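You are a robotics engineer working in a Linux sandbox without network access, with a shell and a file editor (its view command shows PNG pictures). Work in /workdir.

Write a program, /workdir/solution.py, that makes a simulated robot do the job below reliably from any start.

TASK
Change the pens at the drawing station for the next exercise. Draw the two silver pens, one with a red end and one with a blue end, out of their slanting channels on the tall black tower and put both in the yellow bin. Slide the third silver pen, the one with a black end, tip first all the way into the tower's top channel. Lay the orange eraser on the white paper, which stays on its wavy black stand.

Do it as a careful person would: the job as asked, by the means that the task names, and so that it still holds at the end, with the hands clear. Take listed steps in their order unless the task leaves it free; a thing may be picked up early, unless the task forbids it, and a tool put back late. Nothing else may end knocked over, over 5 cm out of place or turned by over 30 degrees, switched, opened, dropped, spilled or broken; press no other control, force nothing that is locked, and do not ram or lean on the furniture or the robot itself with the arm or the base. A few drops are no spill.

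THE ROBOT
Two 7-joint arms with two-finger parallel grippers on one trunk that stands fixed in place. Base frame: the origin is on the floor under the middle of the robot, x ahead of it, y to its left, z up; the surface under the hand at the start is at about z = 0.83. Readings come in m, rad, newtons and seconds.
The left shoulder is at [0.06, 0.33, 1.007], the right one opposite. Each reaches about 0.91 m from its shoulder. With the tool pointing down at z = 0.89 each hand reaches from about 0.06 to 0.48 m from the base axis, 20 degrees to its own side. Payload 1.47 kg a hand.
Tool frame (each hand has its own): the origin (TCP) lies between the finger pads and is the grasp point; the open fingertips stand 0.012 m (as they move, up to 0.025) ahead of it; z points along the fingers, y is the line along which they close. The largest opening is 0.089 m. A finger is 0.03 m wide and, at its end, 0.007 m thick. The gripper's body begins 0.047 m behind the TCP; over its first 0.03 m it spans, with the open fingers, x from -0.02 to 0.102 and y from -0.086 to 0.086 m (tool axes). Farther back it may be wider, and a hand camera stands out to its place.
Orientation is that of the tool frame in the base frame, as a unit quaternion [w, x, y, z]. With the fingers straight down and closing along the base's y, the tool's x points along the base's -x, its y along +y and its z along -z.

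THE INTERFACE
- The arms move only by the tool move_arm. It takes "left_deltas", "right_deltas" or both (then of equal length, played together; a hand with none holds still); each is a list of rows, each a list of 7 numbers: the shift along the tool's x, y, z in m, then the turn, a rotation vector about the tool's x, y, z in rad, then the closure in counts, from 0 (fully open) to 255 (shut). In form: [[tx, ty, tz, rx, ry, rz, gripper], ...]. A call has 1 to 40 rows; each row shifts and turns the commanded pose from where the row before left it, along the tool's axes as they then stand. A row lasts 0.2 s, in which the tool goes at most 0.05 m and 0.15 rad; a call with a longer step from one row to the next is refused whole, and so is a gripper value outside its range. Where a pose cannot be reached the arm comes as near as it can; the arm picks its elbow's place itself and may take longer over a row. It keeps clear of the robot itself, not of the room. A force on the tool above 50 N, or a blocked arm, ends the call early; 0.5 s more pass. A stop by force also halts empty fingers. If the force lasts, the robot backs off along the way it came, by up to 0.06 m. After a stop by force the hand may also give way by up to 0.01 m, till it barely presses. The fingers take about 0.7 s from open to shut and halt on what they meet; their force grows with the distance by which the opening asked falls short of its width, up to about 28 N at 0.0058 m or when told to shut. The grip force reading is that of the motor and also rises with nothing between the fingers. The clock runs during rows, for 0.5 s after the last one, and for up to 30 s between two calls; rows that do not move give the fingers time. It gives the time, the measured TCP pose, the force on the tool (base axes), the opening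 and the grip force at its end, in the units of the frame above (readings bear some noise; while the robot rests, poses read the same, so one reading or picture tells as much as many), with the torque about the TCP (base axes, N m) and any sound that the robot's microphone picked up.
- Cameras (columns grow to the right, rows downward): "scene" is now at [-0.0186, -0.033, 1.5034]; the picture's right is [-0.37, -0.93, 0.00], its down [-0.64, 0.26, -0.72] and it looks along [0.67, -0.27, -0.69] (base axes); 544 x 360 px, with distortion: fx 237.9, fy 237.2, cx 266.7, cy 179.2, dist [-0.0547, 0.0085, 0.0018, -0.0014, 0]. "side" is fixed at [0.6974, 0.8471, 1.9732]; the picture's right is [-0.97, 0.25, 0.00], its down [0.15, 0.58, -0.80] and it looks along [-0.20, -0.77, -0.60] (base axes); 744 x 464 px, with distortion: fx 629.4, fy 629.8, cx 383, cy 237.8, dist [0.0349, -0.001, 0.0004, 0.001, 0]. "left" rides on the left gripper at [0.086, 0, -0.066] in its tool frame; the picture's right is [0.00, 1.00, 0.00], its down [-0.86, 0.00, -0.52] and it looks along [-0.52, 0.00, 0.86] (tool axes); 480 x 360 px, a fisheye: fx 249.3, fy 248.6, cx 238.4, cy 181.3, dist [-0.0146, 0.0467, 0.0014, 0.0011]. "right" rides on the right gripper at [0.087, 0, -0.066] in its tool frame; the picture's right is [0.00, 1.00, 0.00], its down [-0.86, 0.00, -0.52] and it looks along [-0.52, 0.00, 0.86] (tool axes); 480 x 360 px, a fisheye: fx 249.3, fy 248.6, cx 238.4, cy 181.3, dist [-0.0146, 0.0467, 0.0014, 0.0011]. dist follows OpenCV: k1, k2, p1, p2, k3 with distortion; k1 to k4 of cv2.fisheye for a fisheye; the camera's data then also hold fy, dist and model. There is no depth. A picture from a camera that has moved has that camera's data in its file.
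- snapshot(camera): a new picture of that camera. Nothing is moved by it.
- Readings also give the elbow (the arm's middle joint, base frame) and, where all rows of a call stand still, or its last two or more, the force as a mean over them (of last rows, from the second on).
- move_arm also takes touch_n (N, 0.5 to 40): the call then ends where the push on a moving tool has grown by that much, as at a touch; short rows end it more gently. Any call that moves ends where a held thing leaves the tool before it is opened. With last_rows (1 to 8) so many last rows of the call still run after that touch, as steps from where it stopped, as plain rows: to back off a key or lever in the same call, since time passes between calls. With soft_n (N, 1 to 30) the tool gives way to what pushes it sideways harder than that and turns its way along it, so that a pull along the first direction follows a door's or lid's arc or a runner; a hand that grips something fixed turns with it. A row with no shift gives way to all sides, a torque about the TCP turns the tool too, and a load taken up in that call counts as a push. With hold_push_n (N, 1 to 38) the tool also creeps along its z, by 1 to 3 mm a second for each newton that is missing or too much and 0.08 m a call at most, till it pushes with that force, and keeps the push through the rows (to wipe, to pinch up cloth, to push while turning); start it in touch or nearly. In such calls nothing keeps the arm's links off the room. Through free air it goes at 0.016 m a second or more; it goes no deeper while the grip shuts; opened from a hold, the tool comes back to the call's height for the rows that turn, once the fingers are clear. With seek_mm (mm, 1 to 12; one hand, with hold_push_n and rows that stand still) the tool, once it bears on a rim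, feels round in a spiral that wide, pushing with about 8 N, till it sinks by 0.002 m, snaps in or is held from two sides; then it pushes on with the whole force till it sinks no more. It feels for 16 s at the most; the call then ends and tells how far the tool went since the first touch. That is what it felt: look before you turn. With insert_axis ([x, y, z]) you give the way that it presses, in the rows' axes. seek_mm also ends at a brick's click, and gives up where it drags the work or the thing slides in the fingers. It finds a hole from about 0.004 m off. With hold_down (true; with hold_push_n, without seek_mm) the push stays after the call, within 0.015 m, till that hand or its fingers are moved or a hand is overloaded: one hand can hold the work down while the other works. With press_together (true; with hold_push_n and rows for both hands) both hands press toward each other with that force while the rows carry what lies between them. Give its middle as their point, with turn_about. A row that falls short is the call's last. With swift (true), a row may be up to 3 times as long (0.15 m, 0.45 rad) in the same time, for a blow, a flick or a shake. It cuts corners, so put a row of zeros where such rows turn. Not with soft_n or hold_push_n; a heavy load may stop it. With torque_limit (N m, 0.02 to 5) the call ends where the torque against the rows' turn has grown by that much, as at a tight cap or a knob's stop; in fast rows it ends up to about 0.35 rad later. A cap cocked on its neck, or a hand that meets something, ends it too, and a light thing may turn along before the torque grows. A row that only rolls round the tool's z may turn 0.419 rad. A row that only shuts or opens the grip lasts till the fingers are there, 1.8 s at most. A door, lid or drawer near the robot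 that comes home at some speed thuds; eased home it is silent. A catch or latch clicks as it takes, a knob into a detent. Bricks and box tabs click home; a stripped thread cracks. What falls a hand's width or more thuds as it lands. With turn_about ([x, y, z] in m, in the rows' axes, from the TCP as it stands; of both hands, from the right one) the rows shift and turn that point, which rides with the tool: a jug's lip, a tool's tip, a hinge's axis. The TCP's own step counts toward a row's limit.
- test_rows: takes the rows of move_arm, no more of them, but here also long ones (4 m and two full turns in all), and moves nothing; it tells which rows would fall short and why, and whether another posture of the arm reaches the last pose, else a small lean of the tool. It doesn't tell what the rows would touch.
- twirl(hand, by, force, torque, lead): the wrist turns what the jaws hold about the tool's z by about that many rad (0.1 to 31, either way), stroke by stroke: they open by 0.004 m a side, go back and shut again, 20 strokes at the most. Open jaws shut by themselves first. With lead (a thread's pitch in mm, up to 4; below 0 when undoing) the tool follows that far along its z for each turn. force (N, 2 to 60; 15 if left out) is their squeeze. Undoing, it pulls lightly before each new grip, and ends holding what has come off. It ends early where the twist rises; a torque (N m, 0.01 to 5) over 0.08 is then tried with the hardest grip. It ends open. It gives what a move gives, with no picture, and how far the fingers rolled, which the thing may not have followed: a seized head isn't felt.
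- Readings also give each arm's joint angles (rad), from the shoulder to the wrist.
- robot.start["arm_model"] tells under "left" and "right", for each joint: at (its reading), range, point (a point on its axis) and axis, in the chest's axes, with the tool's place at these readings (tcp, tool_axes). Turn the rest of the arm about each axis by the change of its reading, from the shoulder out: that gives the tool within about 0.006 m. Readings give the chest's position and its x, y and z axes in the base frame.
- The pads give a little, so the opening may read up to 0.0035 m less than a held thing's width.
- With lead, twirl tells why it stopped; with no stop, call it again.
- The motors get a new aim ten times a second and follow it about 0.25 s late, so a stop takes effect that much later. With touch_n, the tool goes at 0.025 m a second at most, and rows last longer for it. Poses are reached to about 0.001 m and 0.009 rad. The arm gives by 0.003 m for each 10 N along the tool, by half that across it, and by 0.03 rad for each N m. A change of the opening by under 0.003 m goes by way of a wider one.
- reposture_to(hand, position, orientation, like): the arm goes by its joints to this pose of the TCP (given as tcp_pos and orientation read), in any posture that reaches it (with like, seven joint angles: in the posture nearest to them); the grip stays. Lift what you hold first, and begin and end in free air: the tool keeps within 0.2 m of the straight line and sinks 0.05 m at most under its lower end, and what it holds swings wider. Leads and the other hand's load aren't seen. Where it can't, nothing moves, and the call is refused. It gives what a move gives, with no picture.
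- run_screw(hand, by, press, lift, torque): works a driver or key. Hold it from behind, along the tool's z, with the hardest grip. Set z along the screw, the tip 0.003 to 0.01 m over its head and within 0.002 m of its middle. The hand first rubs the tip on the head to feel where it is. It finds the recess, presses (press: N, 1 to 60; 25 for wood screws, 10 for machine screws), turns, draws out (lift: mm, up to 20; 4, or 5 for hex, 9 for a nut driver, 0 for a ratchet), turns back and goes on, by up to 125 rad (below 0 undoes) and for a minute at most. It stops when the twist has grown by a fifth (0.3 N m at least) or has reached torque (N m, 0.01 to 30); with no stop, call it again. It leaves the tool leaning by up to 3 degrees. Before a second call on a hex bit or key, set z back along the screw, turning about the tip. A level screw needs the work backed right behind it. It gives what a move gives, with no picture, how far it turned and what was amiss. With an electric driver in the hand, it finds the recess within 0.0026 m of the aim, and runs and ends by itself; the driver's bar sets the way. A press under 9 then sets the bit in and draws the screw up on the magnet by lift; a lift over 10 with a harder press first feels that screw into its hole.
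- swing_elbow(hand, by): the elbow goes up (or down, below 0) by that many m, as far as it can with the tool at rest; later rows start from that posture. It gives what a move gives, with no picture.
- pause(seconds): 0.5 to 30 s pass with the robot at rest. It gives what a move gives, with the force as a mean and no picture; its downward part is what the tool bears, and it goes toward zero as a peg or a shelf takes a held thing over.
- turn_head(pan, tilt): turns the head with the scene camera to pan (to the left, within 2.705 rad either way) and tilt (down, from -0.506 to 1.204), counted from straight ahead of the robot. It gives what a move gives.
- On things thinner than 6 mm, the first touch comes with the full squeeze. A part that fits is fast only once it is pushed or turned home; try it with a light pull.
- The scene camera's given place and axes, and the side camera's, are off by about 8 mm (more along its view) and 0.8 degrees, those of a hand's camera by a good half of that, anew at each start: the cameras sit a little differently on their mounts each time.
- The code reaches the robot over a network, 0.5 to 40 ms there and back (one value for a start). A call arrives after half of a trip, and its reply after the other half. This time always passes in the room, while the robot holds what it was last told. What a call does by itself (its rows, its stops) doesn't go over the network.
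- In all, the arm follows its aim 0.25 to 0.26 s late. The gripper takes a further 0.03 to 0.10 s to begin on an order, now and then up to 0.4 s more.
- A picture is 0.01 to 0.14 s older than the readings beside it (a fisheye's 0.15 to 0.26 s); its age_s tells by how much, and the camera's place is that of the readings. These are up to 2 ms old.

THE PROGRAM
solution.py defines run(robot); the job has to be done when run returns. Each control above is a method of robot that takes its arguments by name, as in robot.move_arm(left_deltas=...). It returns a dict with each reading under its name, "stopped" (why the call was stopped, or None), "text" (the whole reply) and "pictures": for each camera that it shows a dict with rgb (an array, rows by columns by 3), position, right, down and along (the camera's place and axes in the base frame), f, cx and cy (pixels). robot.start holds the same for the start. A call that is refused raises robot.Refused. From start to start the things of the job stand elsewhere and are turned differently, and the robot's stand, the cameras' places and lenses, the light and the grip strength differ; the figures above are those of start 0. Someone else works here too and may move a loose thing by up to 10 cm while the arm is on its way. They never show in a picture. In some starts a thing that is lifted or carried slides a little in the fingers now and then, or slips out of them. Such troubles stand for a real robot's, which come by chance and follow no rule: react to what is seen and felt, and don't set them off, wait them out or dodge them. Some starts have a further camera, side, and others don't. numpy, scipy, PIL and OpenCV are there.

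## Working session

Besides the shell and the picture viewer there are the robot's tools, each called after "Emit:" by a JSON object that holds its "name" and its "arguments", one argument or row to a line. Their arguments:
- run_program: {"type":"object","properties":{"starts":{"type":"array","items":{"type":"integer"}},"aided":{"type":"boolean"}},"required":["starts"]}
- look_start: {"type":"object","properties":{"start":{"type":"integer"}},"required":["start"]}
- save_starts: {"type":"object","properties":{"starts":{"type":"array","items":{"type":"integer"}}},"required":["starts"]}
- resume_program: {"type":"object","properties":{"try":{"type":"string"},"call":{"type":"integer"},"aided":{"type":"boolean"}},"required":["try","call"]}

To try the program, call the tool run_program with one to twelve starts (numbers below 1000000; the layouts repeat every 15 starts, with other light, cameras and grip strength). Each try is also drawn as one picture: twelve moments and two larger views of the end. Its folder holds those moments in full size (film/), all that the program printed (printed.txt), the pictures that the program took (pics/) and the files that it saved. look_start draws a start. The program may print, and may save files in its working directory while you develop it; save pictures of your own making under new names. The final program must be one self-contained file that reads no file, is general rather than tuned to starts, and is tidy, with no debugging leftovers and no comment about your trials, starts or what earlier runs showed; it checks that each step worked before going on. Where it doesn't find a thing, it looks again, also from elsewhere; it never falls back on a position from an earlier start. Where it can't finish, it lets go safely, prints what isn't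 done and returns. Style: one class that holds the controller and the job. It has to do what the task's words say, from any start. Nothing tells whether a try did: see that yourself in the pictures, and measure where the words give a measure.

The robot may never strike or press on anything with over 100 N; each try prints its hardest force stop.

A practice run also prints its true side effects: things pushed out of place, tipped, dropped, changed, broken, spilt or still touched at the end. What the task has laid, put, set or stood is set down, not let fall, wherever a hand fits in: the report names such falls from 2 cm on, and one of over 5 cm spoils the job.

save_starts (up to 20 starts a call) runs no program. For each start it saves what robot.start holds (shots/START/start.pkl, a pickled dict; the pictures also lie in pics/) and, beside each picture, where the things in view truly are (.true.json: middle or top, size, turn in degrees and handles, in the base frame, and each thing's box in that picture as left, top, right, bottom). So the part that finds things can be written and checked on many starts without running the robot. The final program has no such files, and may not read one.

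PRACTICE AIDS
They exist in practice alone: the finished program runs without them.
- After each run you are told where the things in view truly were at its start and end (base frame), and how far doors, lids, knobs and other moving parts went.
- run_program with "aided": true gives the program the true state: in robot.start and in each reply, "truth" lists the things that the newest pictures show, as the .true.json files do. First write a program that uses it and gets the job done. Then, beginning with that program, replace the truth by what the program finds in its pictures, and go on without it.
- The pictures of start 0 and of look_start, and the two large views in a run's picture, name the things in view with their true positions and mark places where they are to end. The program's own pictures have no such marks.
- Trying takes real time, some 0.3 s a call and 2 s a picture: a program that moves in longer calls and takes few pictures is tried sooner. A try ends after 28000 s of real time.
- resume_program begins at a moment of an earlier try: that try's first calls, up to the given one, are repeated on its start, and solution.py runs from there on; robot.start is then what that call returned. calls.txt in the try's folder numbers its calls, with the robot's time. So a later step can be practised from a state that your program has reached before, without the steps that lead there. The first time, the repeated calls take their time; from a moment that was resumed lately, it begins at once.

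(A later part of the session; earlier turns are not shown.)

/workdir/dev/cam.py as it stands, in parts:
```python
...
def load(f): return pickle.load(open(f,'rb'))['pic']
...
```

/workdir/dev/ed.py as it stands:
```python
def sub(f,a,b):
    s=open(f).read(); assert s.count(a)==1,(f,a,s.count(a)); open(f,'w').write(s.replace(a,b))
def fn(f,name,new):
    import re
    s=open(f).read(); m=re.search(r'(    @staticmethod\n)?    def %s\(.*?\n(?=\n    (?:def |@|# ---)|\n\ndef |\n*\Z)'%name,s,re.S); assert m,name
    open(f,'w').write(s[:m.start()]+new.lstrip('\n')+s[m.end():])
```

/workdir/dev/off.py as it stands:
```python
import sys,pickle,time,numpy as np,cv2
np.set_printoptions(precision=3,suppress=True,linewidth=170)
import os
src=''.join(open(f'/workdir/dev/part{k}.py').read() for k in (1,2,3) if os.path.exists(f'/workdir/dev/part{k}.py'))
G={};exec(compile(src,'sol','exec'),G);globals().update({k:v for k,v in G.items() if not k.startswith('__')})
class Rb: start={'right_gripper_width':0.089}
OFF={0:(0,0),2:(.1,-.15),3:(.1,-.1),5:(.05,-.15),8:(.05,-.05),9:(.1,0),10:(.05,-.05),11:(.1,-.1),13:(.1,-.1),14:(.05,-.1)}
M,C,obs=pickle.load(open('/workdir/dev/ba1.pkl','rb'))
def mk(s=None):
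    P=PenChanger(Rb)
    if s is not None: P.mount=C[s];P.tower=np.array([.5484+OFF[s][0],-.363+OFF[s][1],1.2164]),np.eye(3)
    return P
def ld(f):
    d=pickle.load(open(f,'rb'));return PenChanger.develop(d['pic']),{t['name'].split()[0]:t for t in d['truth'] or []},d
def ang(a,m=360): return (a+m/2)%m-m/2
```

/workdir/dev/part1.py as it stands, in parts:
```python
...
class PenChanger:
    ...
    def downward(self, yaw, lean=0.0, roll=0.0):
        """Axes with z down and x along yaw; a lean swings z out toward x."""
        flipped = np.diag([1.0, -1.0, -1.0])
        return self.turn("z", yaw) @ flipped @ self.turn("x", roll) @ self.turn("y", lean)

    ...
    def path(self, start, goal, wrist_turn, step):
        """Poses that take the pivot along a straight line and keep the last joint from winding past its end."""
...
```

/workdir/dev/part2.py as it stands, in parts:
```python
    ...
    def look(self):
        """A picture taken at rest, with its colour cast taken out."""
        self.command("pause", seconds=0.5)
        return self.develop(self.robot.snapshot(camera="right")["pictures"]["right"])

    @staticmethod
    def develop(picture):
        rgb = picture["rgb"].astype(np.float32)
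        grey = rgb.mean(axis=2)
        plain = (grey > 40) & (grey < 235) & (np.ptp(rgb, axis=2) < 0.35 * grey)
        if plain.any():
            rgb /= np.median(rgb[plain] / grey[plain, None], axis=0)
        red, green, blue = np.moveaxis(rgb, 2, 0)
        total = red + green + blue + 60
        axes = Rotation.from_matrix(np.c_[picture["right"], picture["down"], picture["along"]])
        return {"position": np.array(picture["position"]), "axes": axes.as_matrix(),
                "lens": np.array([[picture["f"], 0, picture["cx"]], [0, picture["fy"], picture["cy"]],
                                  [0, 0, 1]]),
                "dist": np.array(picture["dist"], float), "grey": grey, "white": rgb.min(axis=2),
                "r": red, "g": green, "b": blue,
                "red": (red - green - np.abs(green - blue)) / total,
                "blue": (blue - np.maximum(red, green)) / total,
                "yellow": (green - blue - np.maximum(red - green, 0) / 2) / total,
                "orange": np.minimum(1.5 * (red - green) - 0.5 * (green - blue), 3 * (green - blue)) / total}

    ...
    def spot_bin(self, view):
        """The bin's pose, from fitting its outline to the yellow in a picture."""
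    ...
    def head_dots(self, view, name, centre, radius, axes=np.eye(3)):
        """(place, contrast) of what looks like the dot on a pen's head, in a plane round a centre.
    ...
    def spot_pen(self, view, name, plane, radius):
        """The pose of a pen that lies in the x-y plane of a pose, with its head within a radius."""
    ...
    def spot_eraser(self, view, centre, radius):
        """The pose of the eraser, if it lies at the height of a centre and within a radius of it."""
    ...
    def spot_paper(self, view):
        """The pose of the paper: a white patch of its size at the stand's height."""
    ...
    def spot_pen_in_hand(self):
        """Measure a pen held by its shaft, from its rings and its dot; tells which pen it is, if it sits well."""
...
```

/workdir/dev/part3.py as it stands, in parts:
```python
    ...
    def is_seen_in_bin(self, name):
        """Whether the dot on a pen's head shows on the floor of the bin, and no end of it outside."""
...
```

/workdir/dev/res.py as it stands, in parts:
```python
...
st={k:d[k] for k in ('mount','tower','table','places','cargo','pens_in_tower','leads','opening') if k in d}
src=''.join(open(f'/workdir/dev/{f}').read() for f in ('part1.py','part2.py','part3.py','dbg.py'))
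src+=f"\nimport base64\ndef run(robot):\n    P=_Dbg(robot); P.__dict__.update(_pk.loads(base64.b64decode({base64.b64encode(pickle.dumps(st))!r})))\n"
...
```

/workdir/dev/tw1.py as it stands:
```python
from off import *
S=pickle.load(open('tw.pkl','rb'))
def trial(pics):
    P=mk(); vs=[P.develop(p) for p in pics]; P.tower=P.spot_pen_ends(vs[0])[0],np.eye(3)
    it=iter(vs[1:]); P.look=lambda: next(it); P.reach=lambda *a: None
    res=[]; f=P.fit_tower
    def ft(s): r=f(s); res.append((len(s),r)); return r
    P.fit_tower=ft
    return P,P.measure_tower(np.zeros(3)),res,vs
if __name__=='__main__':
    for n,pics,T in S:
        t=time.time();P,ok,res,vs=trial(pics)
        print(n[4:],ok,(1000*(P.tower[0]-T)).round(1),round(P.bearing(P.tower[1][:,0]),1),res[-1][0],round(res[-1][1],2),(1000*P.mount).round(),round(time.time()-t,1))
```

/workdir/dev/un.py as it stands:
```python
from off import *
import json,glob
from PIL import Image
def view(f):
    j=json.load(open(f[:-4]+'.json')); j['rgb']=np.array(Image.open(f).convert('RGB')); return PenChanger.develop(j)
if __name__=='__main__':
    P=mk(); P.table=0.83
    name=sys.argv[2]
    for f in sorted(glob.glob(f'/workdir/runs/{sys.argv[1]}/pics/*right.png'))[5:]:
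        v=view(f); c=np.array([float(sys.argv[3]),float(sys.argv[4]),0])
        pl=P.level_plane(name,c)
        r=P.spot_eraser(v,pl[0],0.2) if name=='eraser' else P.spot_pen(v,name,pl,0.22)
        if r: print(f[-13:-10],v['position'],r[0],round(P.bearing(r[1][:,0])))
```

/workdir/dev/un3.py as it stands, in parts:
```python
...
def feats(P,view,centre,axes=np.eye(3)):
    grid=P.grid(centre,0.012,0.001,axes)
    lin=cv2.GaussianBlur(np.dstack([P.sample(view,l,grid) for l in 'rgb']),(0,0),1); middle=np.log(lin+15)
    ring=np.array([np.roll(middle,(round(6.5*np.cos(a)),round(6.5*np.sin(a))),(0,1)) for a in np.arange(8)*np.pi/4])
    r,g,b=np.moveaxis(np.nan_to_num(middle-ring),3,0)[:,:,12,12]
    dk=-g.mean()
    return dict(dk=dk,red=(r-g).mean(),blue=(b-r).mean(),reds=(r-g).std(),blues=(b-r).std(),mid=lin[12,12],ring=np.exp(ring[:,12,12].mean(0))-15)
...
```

```bash
cd /workdir/dev; cat > ds2.py <<'E'
from un3 import *
import collections
S=pickle.load(open('ds_s.pkl','rb')); P=mk(); P.table=.83; out=[]
for col,st,pic,mount,dot in S:
    v=P.develop(pic); P.mount=mount
    got=tuple(c for c in('red','blue','black') if any(np.linalg.norm(a-dot)<0.004 for a,_ in P.head_dots(v,c+' pen',dot,0.014)))
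    out.append(dict(col=col,st=st,got=got,dist=np.linalg.norm(dot-v['position']),dot=dot,**feats(P,v,dot)))
pickle.dump(out,open('ds2.pkl','wb'))
for k,n in sorted(collections.Counter((r['col'],r['got']) for r in out).items()): print(k,n,dict(collections.Counter(r['st'][5:] for r in out if (r['col'],r['got'])==k).most_common(5)) if k[1]!=(k[0],) else '')
E
echo old; python3 ds2.py; python3 - <<'E'
from ed import *
sub('part2.py','''        """A picture taken at rest, with its colour cast taken out."""
''','''        """A picture taken at rest."""
''')
sub('part2.py','''    def develop(picture):
''','''    def develop(picture):
        """A picture's layers, without its colour cast; the camera blurs colour more than it blurs brightness."""
''')
sub('part2.py','''            rgb /= np.median(rgb[plain] / grey[plain, None], axis=0)
''','''            cast = np.median(rgb[plain] / grey[plain, None], axis=0)
            detail = grey - cv2.GaussianBlur(grey, (0, 0), 1.2)
            rgb = np.maximum(rgb + (cast - 1) * detail[..., None], 0) / cast
''')
E
echo new; python3 ds2.py; python3 - <<'E'
import pickle,numpy as np,cv2
R=pickle.load(open('/workdir/dev/ds2.pkl','rb')); im=np.full((520,1560,3),255,np.uint8)
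col={'red':(0,0,255),'blue':(255,80,0),'black':(0,0,0)}
for i,(kx,ky) in enumerate((('dk','red'),('dk','blue'),('red','blue'))):
    X=lambda x:int(520*i+20+(x/1.6 if kx=='dk' else (x+.2)/.9)*480); Y=lambda y:int(500-(y+.3)/1.0*480)
    for y in (0,.1,.2,-.1): cv2.line(im,(520*i+20,Y(y)),(520*i+500,Y(y)),(200,200,200))
    if kx=='dk': a,b=((.055,.06) if ky=='red' else (.025,.04)); cv2.line(im,(X(0),Y(a)),(X(1.6),Y(a+1.6*b)),(0,160,0))
    else: cv2.line(im,(X(0),0),(X(0),519),(200,200,200)); cv2.line(im,(X(.1),0),(X(.1),519),(200,200,200))
    for r in R:
        if 520*i<X(r[kx])<520*(i+1): cv2.circle(im,(X(r[kx]),Y(r[ky])),2,(0,180,180) if r['st']=='start133' else col[r['col']],-1)
    cv2.putText(im,f'{ky} vs {kx}',(520*i+30,20),0,.6,(0,0,0))
cv2.imwrite('/workdir/pics/tints.png',im)
E
```

```text
old
('black', ()) 26 {'25': 6, '32': 4, '28': 3, '4': 2, '23': 2}
('black', ('black',)) 659 
('black', ('blue',)) 47 {'133': 30, '25': 9, '32': 4, '28': 3, '123': 1}
('blue', ()) 13 {'115': 4, '4': 2, '18': 2, '108': 2, '12': 1}
('blue', ('black',)) 6 {'29': 3, '1': 1, '115': 1, '125': 1}
('blue', ('blue',)) 132 
('red', ()) 1 {'19': 1}
('red', ('black',)) 3 {'19': 1, '29': 1, '123': 1}
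('red', ('blue',)) 4 {'105': 3, '29': 1}
('red', ('red',)) 368 
new
('black', ()) 18 {'25': 3, '23': 2, '121': 2, '4': 1, '6': 1}
('black', ('black',)) 712 
('black', ('blue',)) 2 {'25': 1, '32': 1}
('blue', ()) 11 {'115': 4, '108': 2, '17': 1, '18': 1, '25': 1}
('blue', ('black',)) 8 {'29': 3, '1': 1, '25': 1, '32': 1, '115': 1}
('blue', ('blue',)) 132 
('red', ('black',)) 2 {'29': 1, '123': 1}
('red', ('blue',)) 4 {'105': 3, '29': 1}
('red', ('red',)) 370 
```

View /workdir/pics/tints.png

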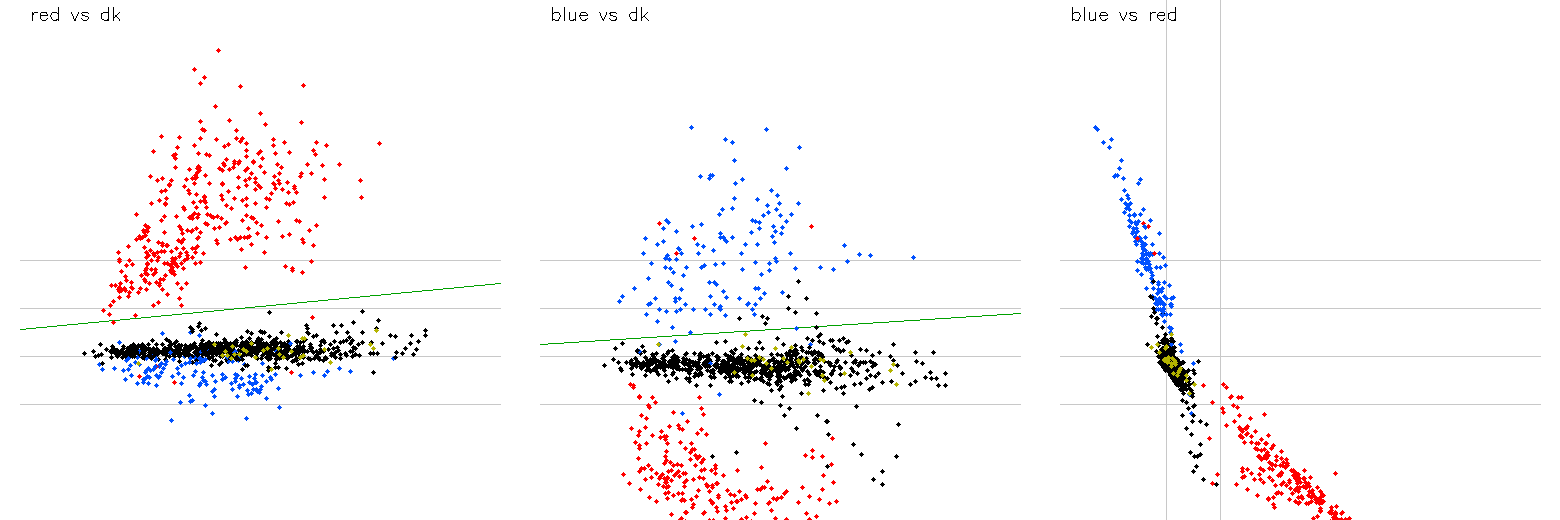

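```bash
cd /workdir/dev; python3 - <<'E'
from un import *
rows=[]
for d in sorted(glob.glob('/workdir/runs/0*')+glob.glob('/workdir/shots/*')):
    st=d.split('start')[-1].split('/')[-1]
    f=d+'/pics/000_right.png'
    if not os.path.exists(f) or st in [r[0] for r in rows]: continue
    rgb=np.array(Image.open(f).convert('RGB')).astype(np.float32); g=rgb.mean(2); pl=(g>40)&(g<235)&(np.ptp(rgb,axis=2)<.5*g)
    c=np.median(rgb[pl]/g[pl,None],axis=0); lap=np.abs(g-cv2.medianBlur(g,3))
    rows.append((st,*c,np.median(g),np.mean(lap[(g>60)&(g<200)]),np.percentile(np.abs(np.diff(g,axis=1)),99.5)))
A=np.array([r[1:] for r in rows]); print(len(A)); 
for q in (0,5,50,95,100): print(q,np.percentile(A,q,axis=0))
print('b-r sorted',np.sort(A[:,2]-A[:,0])[[0,1,2,3,-4,-3,-2,-1]],'std',(A[:,2]-A[:,0]).std())
R=pickle.load(open('ds2.pkl','rb')); import collections
D=collections.defaultdict(list)
for r in R:
    if r['col']=='black': D[r['st']].append(r['ring'][1])
print('ring by start (median)',np.sort([np.median(v) for v in D.values()])[:8],'min',np.sort([min(v) for v in D.values()])[:8])
E
```

```text
73
0 [ 0.843  1.008  0.879 79.667  0.55  33.333]
5 [  0.93    1.012   0.92  100.867   0.611  37.6  ]
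50 [  0.991   1.026   0.983 122.      0.906  50.333]
95 [  1.057   1.04    1.049 146.733   1.476  76.575]
100 [  1.1     1.059   1.094 168.333   1.567  82.   ]
b-r sorted [-0.221 -0.158 -0.146 -0.136  0.123  0.139  0.145  0.251] std 0.07710851
ring by start (median) [103.049 103.468 103.881 109.615 109.902 110.455 115.925 115.984] min [59.555 64.321 75.888 81.613 84.039 84.558 86.542 87.394]
```

```bash
cd /workdir/dev; sed -i 's/(np.ptp(rgb, axis=2) < 0.35 \* grey)/(np.ptp(rgb, axis=2) < 0.55 * grey)/' part2.py; cat > st0.py <<'E'
from tw1 import *
import glob,collections,multiprocessing as mp,warnings
warnings.filterwarnings('ignore')
PERT={'none':((0,0,0),1,0,0),'cold':((.79,1.07,1.14),1,0,0),'warm':((1.17,1.02,.81),1,0,0),'dark':((0,0,0),.65,0,0),'bright':((0,0,0),1.35,0,0),'blur':((0,0,0),1,.8,0),'grain':((0,0,0),1,0,4)}
def pert(pic,k):
    cast,ex,bl,no=PERT[k]; rgb=pic['rgb'].astype(np.float32)
    if cast[0]:
        g=rgb.mean(2); pl=(g>40)&(g<235)&(np.ptp(rgb,axis=2)<.5*g); c=np.median(rgb[pl]/g[pl,None],axis=0)
        rgb=rgb+(np.array(cast)/c-1)*cv2.GaussianBlur(rgb,(0,0),1.2)
    rgb=rgb*ex
    if bl: rgb=cv2.GaussianBlur(rgb,(0,0),bl)
    if no: r=np.random.default_rng(0); rgb=rgb+no*r.normal(size=rgb.shape[:2])[...,None]+2*no*cv2.GaussianBlur(r.normal(size=rgb.shape),(0,0),1.2)
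    return dict(pic,rgb=np.clip(rgb,0,255).round().astype(np.uint8))
def tower(a):
    n,pics,T=a; out=[]
    for k in PERT:
        try: P,ok,res,vs=trial([pert(p,k) for p in pics])
        except TypeError: ok=False
        out.append(('tower',k,'miss' if not ok else 'ok' if abs(P.tower[0]-T).max()<0.003 else 'WRONG',n))
    return out
def other(a):
    f,kind=a; d=pickle.load(open(f,'rb')); t={x['name'].split()[0]:x for x in d['truth']}; out=[]; ref=None
    for k in PERT:
        P=mk(); P.mount=d['mount'];P.tower=d['tower'];P.table=d['table'];P.cargo=d['cargo'] and dict(d['cargo']);P.places=dict(d['places']);P.state=d['read']
        v=P.develop(pert(d['pic'],k))
        if kind=='hand':
            P.look=lambda: v; nm=P.spot_pen_in_hand(); r=nm and (P.cargo['pose'][0]+(nm!='black pen'),)
        elif kind=='inbin':
            nm='red pen' if 'blue pen' in d['pens_in_tower'] else 'blue pen'; P.find=lambda n: v; P.look_at=lambda *a,**k: v
            r=(np.zeros(3),) if P.is_seen_in_bin(nm) else None
        elif kind in('bin','paper'): r=P.spot_bin(v) if kind=='bin' else P.spot_paper(v)
        else:
            c=np.array(t[kind.split()[0]]['centre'])
            r=P.spot_eraser(v,c,0.3) if kind=='eraser' else P.spot_pen(v,kind,(c,P.downward(0)),0.3)
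        if k=='none': ref=r
        if ref is None: return [(kind,k,'miss',f[14:])]
        out.append((kind,k,'miss' if r is None else 'ok' if np.linalg.norm(r[0]-ref[0])<{'hand':.003,'paper':.02,'bin':.008}.get(kind,.004) else 'WRONG',f[14:]))
    return out
if __name__=='__main__':
    J=[]
    for lg in sorted(glob.glob('/workdir/runs/02[78]*/log.txt')):
        if '027_start105' in lg: continue
        c=collections.Counter()
        for l in open(lg):
            w=l.split(); kind=None
            if w[1]=='LOOK': f=os.path.dirname(lg)+f'/{w[2]}.pkl'; who=w[3]; kind='hand' if who=='spot_pen_in_hand' else None
            elif w[1]=='SPOT' and 'array' in l and w[2] in('bin','paper','black','eraser'): kind=w[2]+' pen'*(w[2]=='black')
            elif w[1:4]==['RET','is_seen_in_bin','True']: kind='inbin'
            if kind:
                c[kind]+=1
                if c[kind] in {'bin':(1,3),'paper':(1,),'hand':(1,2),'inbin':(1,2)}.get(kind,(1,2)): J.append((f,kind))
    want=sys.argv[1:]
    with mp.Pool(2) as p:
        R=sum(p.map(other,[j for j in J if not want or j[1].split()[0] in want],1),[])
        if not want or 'tower' in want: R+=sum(p.map(tower,S[-24:],1),[])
    pickle.dump(R,open('st0.pkl','wb'))
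    for kind in sorted({r[0] for r in R}):
        print(kind.ljust(10),'  '.join(f"{k} {sum(r[:3]==(kind,k,'ok') for r in R)}/{sum(r[:3]==(kind,k,'miss') for r in R)}/{sum(r[:3]==(kind,k,'WRONG') for r in R)}" for k in PERT))
E
export OMP_NUM_THREADS=1 OPENBLAS_NUM_THREADS=1; time python3 st0.py
```

```text
bin        none 46/0/0  cold 46/0/0  warm 46/0/0  dark 46/0/0  bright 46/0/0  blur 45/0/1  grain 46/0/0
black pen  none 31/0/0  cold 31/0/0  warm 31/0/0  dark 28/3/0  bright 31/0/0  blur 21/10/0  grain 31/0/0
eraser     none 46/0/0  cold 46/0/0  warm 46/0/0  dark 46/0/0  bright 46/0/0  blur 46/0/0  grain 46/0/0
hand       none 45/1/0  cold 45/0/0  warm 44/0/1  dark 39/0/6  bright 45/0/0  blur 45/0/0  grain 38/0/7
inbin      none 46/0/0  cold 46/0/0  warm 46/0/0  dark 46/0/0  bright 46/0/0  blur 46/0/0  grain 46/0/0
paper      none 23/0/0  cold 23/0/0  warm 23/0/0  dark 23/0/0  bright 23/0/0  blur 22/0/1  grain 23/0/0
tower      none 24/0/0  cold 24/0/0  warm 24/0/0  dark 22/2/0  bright 23/1/0  blur 23/1/0  grain 22/2/0
real	6m35.183s
user	11m59.073s
sys	0m47.986s
```

```bash
cd /workdir/dev; ls; cat mk.sh; wc -l part*.py; cat part1.py
```

```text
b1.py
ba0.py
ba1.pkl
ba1.py
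ba2.py
bak
base.py
bin0.py
c.py
cam.py
dbg.py
dots.pkl
drop.py
drop2.py
drops.py
ds.pkl
ds0.py
ds1.pkl
ds1.py
ds2.pkl
ds2.py
ds_s.pkl
e1.py
e2.py
e3.py
e4.py
e5.py
e6.py
ed.py
ev1.pkl
ev1.py
ev10.py
ev2.py
ev3.py
ev4.pkl
ev4.py
ev5.pkl
ev5.py
ev6.py
ev7.pkl
ev7.py
ev8.py
ev9.pkl
ev9.py
hand.py
kin.py
lg.sh
m1.py
mk.sh
mont.py
off.py
ot1.py
ot10.py
ot11.py
ot12.py
ot13.py
ot14.py
ot15.py
ot16.py
ot17.py
ot18.py
ot2.py
ot3.py
ot4.py
ot5.py
ot6.py
ot7.py
ot8.py
ot9.py
part1.py
part2.py
part3.py
pf.pkl
poses.npy
res.py
st0.pkl
st0.py
t1.py
t2.py
t3.py
t4.py
tw.pkl
tw0.py
tw1.py
tw2.py
tw3.py
tw4.py
tw5.py
tw6.py
un.py
un2.py
un3.py
#!/bin/bash
cd /workdir/dev; cat part1.py part2.py part3.py $@ > ../solution.py; python3 -m py_compile ../solution.py && python3 -m pyflakes ../solution.py 2>/dev/null; wc -l ../solution.py
  422 part1.py
  387 part2.py
  558 part3.py
 1367 total
"""Change the pens at the drawing station and lay the eraser on the paper.

The right arm does the job and its hand camera finds everything. Lengths are in metres and
angles in degrees unless they are said to be otherwise. A pose is a pair (position, axes).
"""
import itertools

import cv2
import numpy as np
from scipy import ndimage
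from scipy.optimize import least_squares
from scipy.spatial.transform import Rotation

UP = np.array([0.0, 0.0, 1.0])

PENS = ("red pen", "blue pen", "black pen")
LOOSE = (*PENS, "eraser")

# The robot.
SHOULDER = np.array([0.06, -0.33, 1.007])
ARM_REACH = 0.635
WRIST_BEHIND_TCP = 0.247
WRIST_ASIDE = 0.076
FULL_OPENING = 0.089
FINGERTIP = 0.024
CAMERA = np.array([0.087, 0.0, -0.066])
USUAL_JOINTS = [0.2, -0.8, 0.0, 2.2, 0.0, 1.4, 0.0]
CLEAR_AIR = np.array([0.29, -0.28, 1.17])
NOMINAL_TABLE = 0.83
CARRY_HEIGHT = 0.25

# A pen, measured from the end face of its square head.
PEN_LENGTH = 0.165
PEN_HEAD = 0.020
PEN_SHAFT = 0.016
PEN_RINGS = 0.1206
PEN_RING_GAP = 0.0052
PEN_SHAFT_GRIP = 0.041
# A lying thing has x along it and z down. The dot on top of a pen's head, from the pen's middle:
PEN_DOT = np.array([(PEN_HEAD - PEN_LENGTH) / 2, 0, -0.012])

# The tower, in its own axes: x points into the channels, and the origin is where the end face
# of a pen lies when it is all the way in the top channel. A channel is (seat, slope).
CHANNELS = {"top": (np.array([0.0, 0.0, 0.0]), 21.0),
            "middle": (np.array([-0.0005, 0.0, -0.0649]), 16.0)}
CHANNEL_MOUTH = 0.027
TOWER_SCREWS = np.array([[0.0310, 0.0146, -0.0445], [0.1902, 0.0146, -0.0627],
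                         [0.0296, 0.0146, -0.1760]])
TOWER_SCREW_SIZE = 0.0083
TOWER_ORIGIN_HEIGHT = 0.3864
TOWER_BOXES = [((0.0, -0.018, -0.08), (0.03, 0.018, 0.02)),
               ((0.02, -0.085, -0.40), (0.12, 0.0, 0.35)),
               ((0.02, -0.018, -0.20), (0.21, 0.018, 0.02)),
               ((0.018, -0.13, -0.40), (0.12, 0.0, -0.34)),
               ((0.02, -0.08, 0.24), (0.17, 0.26, 0.35)),
               ((0.09, 0.17, 0.16), (0.15, 0.23, 0.35))]

# The bin: half its length and width, its height, and the height of its low wall at +x.
BIN_SIZE = (0.114, 0.0725, 0.125, 0.065)
BIN_FLOOR = 0.004

# The eraser is placed by its orange sleeve; its length here allows for the bare end on either side.
ERASER_SIZE = (0.08, 0.022, 0.012)
ERASER_SLEEVE = 0.040
PAPER_SIZE = (0.21, 0.297)
PAPER_HEIGHT = 0.14

# The station's table, by x and y in the tower's axes. A search point also has the slant of the look.
STATION = ((-0.38, -0.235), (0.35, 0.55))
SEARCH_POINTS = [(-0.06, 0.20, 19), (-0.17, 0.0, 0), (-0.17, 0.24, 0), (-0.02, 0.36, 26),
                 (-0.17, 0.42, 0), (0.03, 0.12, 11), (-0.13, -0.15, 6), (-0.28, 0.08, -9),
                 (0.08, 0.28, 33), (0.08, -0.12, 10)]
FIRST_LOOKS = {"bin": (-0.18, -0.03), "paper": (0.04, 0.33)}
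OPEN_TABLE = (-0.17, 0.22)
MID_TABLE = (-0.10, 0.13)

ATTEMPTS = 9
SEARCHES = 4


class PenChanger:
    """The controller of the right arm and the job that it does."""

    def __init__(self, robot):
        self.robot = robot
        self.state = robot.start
        self.opening = FULL_OPENING
        self.mount = np.zeros(6)
        self.table = NOMINAL_TABLE
        self.tower = None
        self.pens_in_tower = {}
        self.places = {}
        self.leads = {}
        self.vain_searches = 0
        self.cargo = None

    # ------------------------------------------------------------------ geometry

    @staticmethod
    def turn(axis, degrees):
        return Rotation.from_euler(axis, degrees, degrees=True).as_matrix()

    @staticmethod
    def bearing(vector):
        return np.degrees(np.arctan2(vector[1], vector[0]))

    @staticmethod
    def nearest_angle(angle, reference):
        return reference + (angle - reference + 180) % 360 - 180

    def downward(self, yaw, lean=0.0, roll=0.0):
        """Axes with z down and x along yaw; a lean swings z out toward x."""
        flipped = np.diag([1.0, -1.0, -1.0])
        return self.turn("z", yaw) @ flipped @ self.turn("x", roll) @ self.turn("y", lean)

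    def shifts(self, sizes):
        return [size * self.turn("z", yaw)[:, 0] for size in sizes for yaw in range(0, 360, 30)]

    def yaw_of(self, axes):
        """The part of a turn away from downward(0) that is about the vertical."""
        quaternion = Rotation.from_matrix(axes @ self.downward(0).T).as_quat()
        return self.nearest_angle(2 * np.degrees(np.arctan2(quaternion[2], quaternion[3])), 0)

    def by_tower(self, *offset):
        return self.tower[0] + self.tower[1] @ offset

    def channel_pose(self, channel):
        """The seat of a channel, with axes that have x into it and z toward its far wall."""
        seat, slope = CHANNELS[channel]
        return self.by_tower(*seat), self.tower[1] @ self.turn("y", slope) @ self.turn("x", 90)

    # ------------------------------------------------------------------ arm and gripper

    def command(self, control, **arguments):
        self.state = getattr(self.robot, control)(**arguments)

    def pose(self):
        w, x, y, z = self.state["right_orientation"]
        return np.array(self.state["right_tcp_pos"]), Rotation.from_quat([x, y, z, w]).as_matrix()

    def is_at(self, position, axes):
        here, here_axes = self.pose()
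        return (np.linalg.norm(here - position) < 0.008
                and Rotation.from_matrix(here_axes.T @ axes).magnitude() < 0.05)

    def closure(self):
        return 255 * (1 - self.opening / FULL_OPENING)

    def grip(self, opening):
        self.opening = opening
        self.command("move_arm", right_deltas=[[0, 0, 0, 0, 0, 0, self.closure()]])

    def holds(self):
        return self.opening == 0 and self.state["right_gripper_width"] > 0.006

    def pivot(self):
        """The point in the tool's axes about which the hand turns: the middle of its load."""
        return self.cargo["pose"][0] if self.cargo else np.zeros(3)

    def load_centre(self):
        position, axes = self.pose()
        return position + axes @ self.pivot()

    def path(self, start, goal, wrist_turn, step):
        """Poses that take the pivot along a straight line and keep the last joint from winding past its end."""
        first = self.nearest_angle(self.yaw_of(start[1]), self.bearing(start[0] - SHOULDER) - wrist_turn)
        last = self.nearest_angle(self.yaw_of(goal[1]), self.bearing(goal[0] - SHOULDER))
        if abs(self.nearest_angle(last - first, 0)) < 17:
            last = self.nearest_angle(last, first)
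        upright = self.turn("z", -first) @ start[1]
        swing = Rotation.from_matrix(upright.T @ self.turn("z", -last) @ goal[1]).as_rotvec()
        angle = np.linalg.norm(swing) + np.radians(abs(last - first))
        pivot = self.pivot()
        origin, end = start[0] + start[1] @ pivot, goal[0] + goal[1] @ pivot
        length = np.linalg.norm(end - origin) + angle * np.linalg.norm(pivot)
        poses = []
        for share in np.linspace(0, 1, int(np.ceil(max(1, length / step, angle / 0.14))) + 1):
            axes = (self.turn("z", first + share * (last - first)) @ upright
                    @ Rotation.from_rotvec(share * swing).as_matrix())
            poses.append((origin + share * (end - origin) - axes @ pivot, axes))
        return poses

    def path_to(self, goal, step=0.04):
        return self.path(self.pose(), goal, np.degrees(self.state["right_joint angles"][6]), step)

    def move(self, position, axes=None, step=0.04, **guard):
        """Go straight to a pose; tells whether the hand got there unhindered."""
        axes = self.pose()[1] if axes is None else axes
        for _ in range(2):
            poses = self.path_to((position, axes), step)
            rows = [[*(a[1].T @ (b[0] - a[0])).tolist(),
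                     *Rotation.from_matrix(a[1].T @ b[1]).as_rotvec().tolist(), self.closure()]
                    for a, b in zip(poses, poses[1:])]
            for first in range(0, len(rows), 40):
                self.command("move_arm", right_deltas=rows[first:first + 40], **guard)
                if self.state["stopped"]:
                    break
            if "left the tool" not in (self.state["stopped"] or "") or self.cargo:
                break
        return not self.state["stopped"] and self.is_at(position, axes)

    def touched(self):
        return "force" in (self.state["stopped"] or "")

    def settle(self, position, axes):
        """Take out the small error that a longer move leaves."""
        for _ in range(2):
            if np.linalg.norm(self.pose()[0] - position) > 0.0008:
                self.move(position, axes, touch_n=8)

    def back_away(self, distance):
        position, axes = self.pose()
        self.move(position - distance * axes[:, 2], step=0.025)

    def rise(self, toward=None):
        """Go up to the carrying height, after a step aside where something is overhead.

        Toward a point, that step goes as near to it as there is room for, so that a load stays
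        low until it is well away from the table's edge.
        """
        position, axes = self.pose()
        top = np.r_[position[:2], self.table + CARRY_HEIGHT]
        if position[2] > top[2] - 0.01:
            return
        asides = [np.zeros(3)] + self.shifts((0.03, 0.06, 0.1))
        way = None if toward is None else np.r_[(toward - self.load_centre())[:2], 0]
        if way is not None:
            asides += [way + aside for aside in asides]

        def merit(aside):
            line = np.vstack([np.linspace(position, position + aside, 9)[1:],
                              np.linspace(position, top, 10)[1:] + aside])
            room = self.margin([(point, axes) for point in line])
            if way is None:
                return min(room, 0.003)
            return 5 * min(room, 0) + min(room, 0.012) - np.linalg.norm(way - aside) / 30

        aside = max(asides, key=merit)
        if aside.any():
            self.move(position + aside, step=0.025)
            self.check_cargo()
        self.move(top + aside, step=0.03)

    def raise_elbow(self):
        try:
            self.command("swing_elbow", hand="right", by=0.3)
        except self.robot.Refused:
            pass

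    def check_cargo(self):
        if self.cargo and not self.holds():
            name, self.cargo = self.cargo["name"], None
            self.leads[name] = self.pose()[0]
            raise RuntimeError(f"the {name} slipped out of the fingers")

    def reach(self, position, axes):
        """Go to a pose in free air, with the elbow up."""
        for _ in range(3):
            arrived = self.move(position, axes)
            self.check_cargo()
            if self.touched():
                raise RuntimeError("the hand met something on its way")
            if not arrived or self.state["right_elbow"][2] < SHOULDER[2] + 0.26:
                self.raise_elbow()
            if arrived:
                return
        raise RuntimeError("the arm does not reach a pose")

    def travel(self, position, axes):
        """Go to a pose in free air, after unwinding the arm if its shoulder or wrist has turned over."""
        self.rise()
        joints = self.state["right_joint angles"]
        if joints[5] < -0.1 or (max(abs(joints[0]), abs(joints[2])) > 2.3 and not self.cargo):
            self.unwind()
        self.go_round(position, axes)

    def unwind(self):
        axes = self.downward(0, 22)
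        x, y, z, w = Rotation.from_matrix(axes).as_quat().tolist()
        try:
            self.go_round(CLEAR_AIR, axes)
        except RuntimeError:
            if np.linalg.norm(self.pose()[0] - CLEAR_AIR) > 0.05:
                raise
        try:
            self.command("reposture_to", hand="right", position=CLEAR_AIR.tolist(),
                         orientation=[w, x, y, z], like=USUAL_JOINTS)
        except self.robot.Refused:
            pass
        self.check_cargo()

    def go_round(self, position, axes):
        """Go straight to a pose, or round by the open side of the tower where that is safer."""
        here, goal, pivot = self.pose(), (position, axes), self.pivot()
        detours = [[]]
        if self.tower:
            detours += [[(position + axes @ pivot, here[1])], [(here[0] + here[1] @ pivot, axes)]]
            for back in (self.by_tower(-0.16, 0.05, -0.1), self.by_tower(-0.21, 0.05, -0.05)):
                detours += [[(back, axes)], [(back, here[1]), (back, axes)]]
        routes = [[(point - hand @ pivot, hand) for point, hand in detour] + [goal] for detour in detours]
        wrist_turn = np.degrees(self.state["right_joint angles"][6])
        ends = min(0.03, self.margin([here, goal]))
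        margins = []
        for route in routes:
            poses = self.path(here, route[0], wrist_turn, 0.04)
            for start, end in zip(route, route[1:]):
                poses += self.path(start, end, 0, 0.04)
            margins.append(min(self.margin(poses) - ends, -0.005))
            if margins[-1] == -0.005:
                break
        for waypoint in routes[int(np.argmax(margins))]:
            self.reach(*waypoint)

    # ------------------------------------------------------------------ room for the hand

    @staticmethod
    def hand_balls(opening):
        """The fingers, their knuckles, the body, the camera and the wrist as rows of (x, y, z, radius)."""
        half = opening / 2
        balls = [(x, half + 0.0035, 0.019, 0.005) for x in (-0.01, 0.01)]
        balls += [(x, half + 0.006, z, 0.007) for x in (-0.008, 0.008) for z in (0.005, -0.015)]
        balls += [(0, 0.021 + half, -0.035, 0.011), (0, 0.041 + 0.9 * half, -0.045 - 0.25 * half, 0.01)]
        balls += [(x, 0.034, -0.063, 0.015) for x in (-0.01, 0.01)]
        balls += [(0, 0.022, -0.085, 0.028), (0, 0.019, -0.11, 0.031), (0, 0.013, -0.14, 0.036)]
        balls += [(-0.038, 0, -0.102, 0.024), (0.058, 0, -0.11, 0.016), (0.094, 0, -0.083, 0.022)]
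        balls += [(0, 0.008, -0.175, 0.044), (0, 0, -0.215, 0.05), (0, 0, -0.26, 0.06)]
        return np.vstack([balls, np.array(balls) * [1, -1, 1, 1]])

    @staticmethod
    def size_of(name):
        return np.array(ERASER_SIZE if name == "eraser" else (PEN_LENGTH, 0.018, 0.018))

    def is_on_stand(self, point):
        if "paper" not in self.places:
            return False
        centre, axes = self.places["paper"]
        return (np.abs((point - centre) @ axes) < (0.14, 0.185, 0.06)).all()

    def obstacles(self, but):
        """Boxes (pose, lower corner, upper corner) round all that has been found, but some things."""
        boxes = [(self.tower, *box) for box in TOWER_BOXES] if self.tower else []
        boxes.append(((self.table * UP, np.eye(3)), (-2, -2, -1), (2, 2, -0.008)))
        for name, place in self.places.items():
            if name == "bin":
                x, y, high, low = BIN_SIZE
                x, y, wall = x + 0.003, y + 0.003, 0.006
                corners = [((-x, -y, -high), (x, wall - y, 0)), ((-x, y - wall, -high), (x, y, 0)),
                           ((-x, -y, -high), (wall - x, y, 0)), ((x - wall, -y, -low), (x, y, 0)),
                           ((-x, -y, -high), (0.015 - x, y, 0.02 - high))]
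            elif name == "paper":
                corners = [((-0.105, -0.06, 0.025), (0.105, 0.06, PAPER_HEIGHT))]
                if not any(self.is_on_stand(self.places[thing][0]) for thing in but if thing in self.places):
                    corners.append(((-0.115, -0.165, -0.03), (0.115, 0.165, 0.025)))
            else:
                corners = [(-self.size_of(name) / 2, self.size_of(name) / 2)]
            if name not in but:
                boxes += [(place, *box) for box in corners]
        return boxes

    def margin(self, poses, opening=None, but=(), load=None):
        """The least room that the hand and its load have at these poses, or that the arm has to spare."""
        balls = self.hand_balls(opening or self.state["right_gripper_width"])
        load = load or self.cargo
        if load:
            centre, axes = load["pose"]
            along = np.linspace(-1, 1, 9) * (self.size_of(load["name"])[0] / 2 - 0.008)
            balls = np.vstack([balls, np.c_[centre + np.outer(along, axes[:, 0]), np.full(9, 0.008)]])
        points = np.array([position + balls[:, :3] @ axes.T for position, axes in poses])
        least = min(self.spare_reach(*pose) for pose in poses)
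        for (origin, axes), lower, upper in self.obstacles(but):
            local = (points - origin) @ axes
            outside = np.maximum(np.subtract(lower, local), local - upper)
            distance = np.linalg.norm(np.maximum(outside, 0), axis=2) + np.minimum(outside.max(axis=2), 0)
            least = min(least, (distance - balls[:, 3]).min())
        return least

    @staticmethod
    def spare_reach(position, axes):
        wrist = position - WRIST_BEHIND_TCP * axes[:, 2] - SHOULDER
        along = wrist @ axes[:, 2]
        across = np.linalg.norm(wrist - along * axes[:, 2]) - WRIST_ASIDE
        return ARM_REACH + 0.01 - np.hypot(along, across)

    @staticmethod
    def cramp(position, axes):
        """How far a pose is into the zone where the wrist straightens out or the elbow folds up."""
        wrist = position - WRIST_BEHIND_TCP * axes[:, 2] - SHOULDER
        return max(0, wrist @ axes[:, 2], 0.27 - np.linalg.norm(wrist))

    def approach(self, position, axes, slanting):
        """The poses (overhead, near, there) on the way down to a pose by the table."""
        near = position - 0.11 * (axes[:, 2] if slanting else -UP)
        overhead = np.r_[near[:2], max(near[2], self.table + CARRY_HEIGHT)]
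        return [(overhead, axes), (near, axes), (position, axes)]

    def rank(self, options, opening, slanting, but, least_room):
        """The options (cost, pose, ...) that there is room for, the cheapest first.

        Tight room, a wound wrist and a cramped arm add to the cost.
        """
        ranked = []
        for cost, (position, axes), *rest in options:
            overhead, near, there = (pose[0] for pose in self.approach(position, axes, slanting))
            line = np.vstack([np.linspace(overhead, near, 7), np.linspace(near, there, 9)])
            room = self.margin([(point, axes) for point in line], opening, but)
            cost += 400 * max(0, 0.008 - room) + 2000 * max(0, -room)
            cost += max(0, self.winding(position, axes) - 150) / 2 + 10 * self.cramp(position, axes)
            if room > least_room:
                ranked.append((cost, (position, axes), *rest))
        return sorted(ranked, key=lambda option: option[0])

    def best_option(self, options, opening, but=()):
        """The best of some options for coming straight down."""
        ranked = self.rank(options, opening, False, but, -0.012)
        if not ranked:
            raise RuntimeError("there is no room for the hand")
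        return ranked[0]

    def winding(self, position, axes):
        """About how far the last joint is from the middle of its range at a pose."""
        return abs(self.nearest_angle(self.yaw_of(axes) - self.bearing(position - SHOULDER), 0))
```

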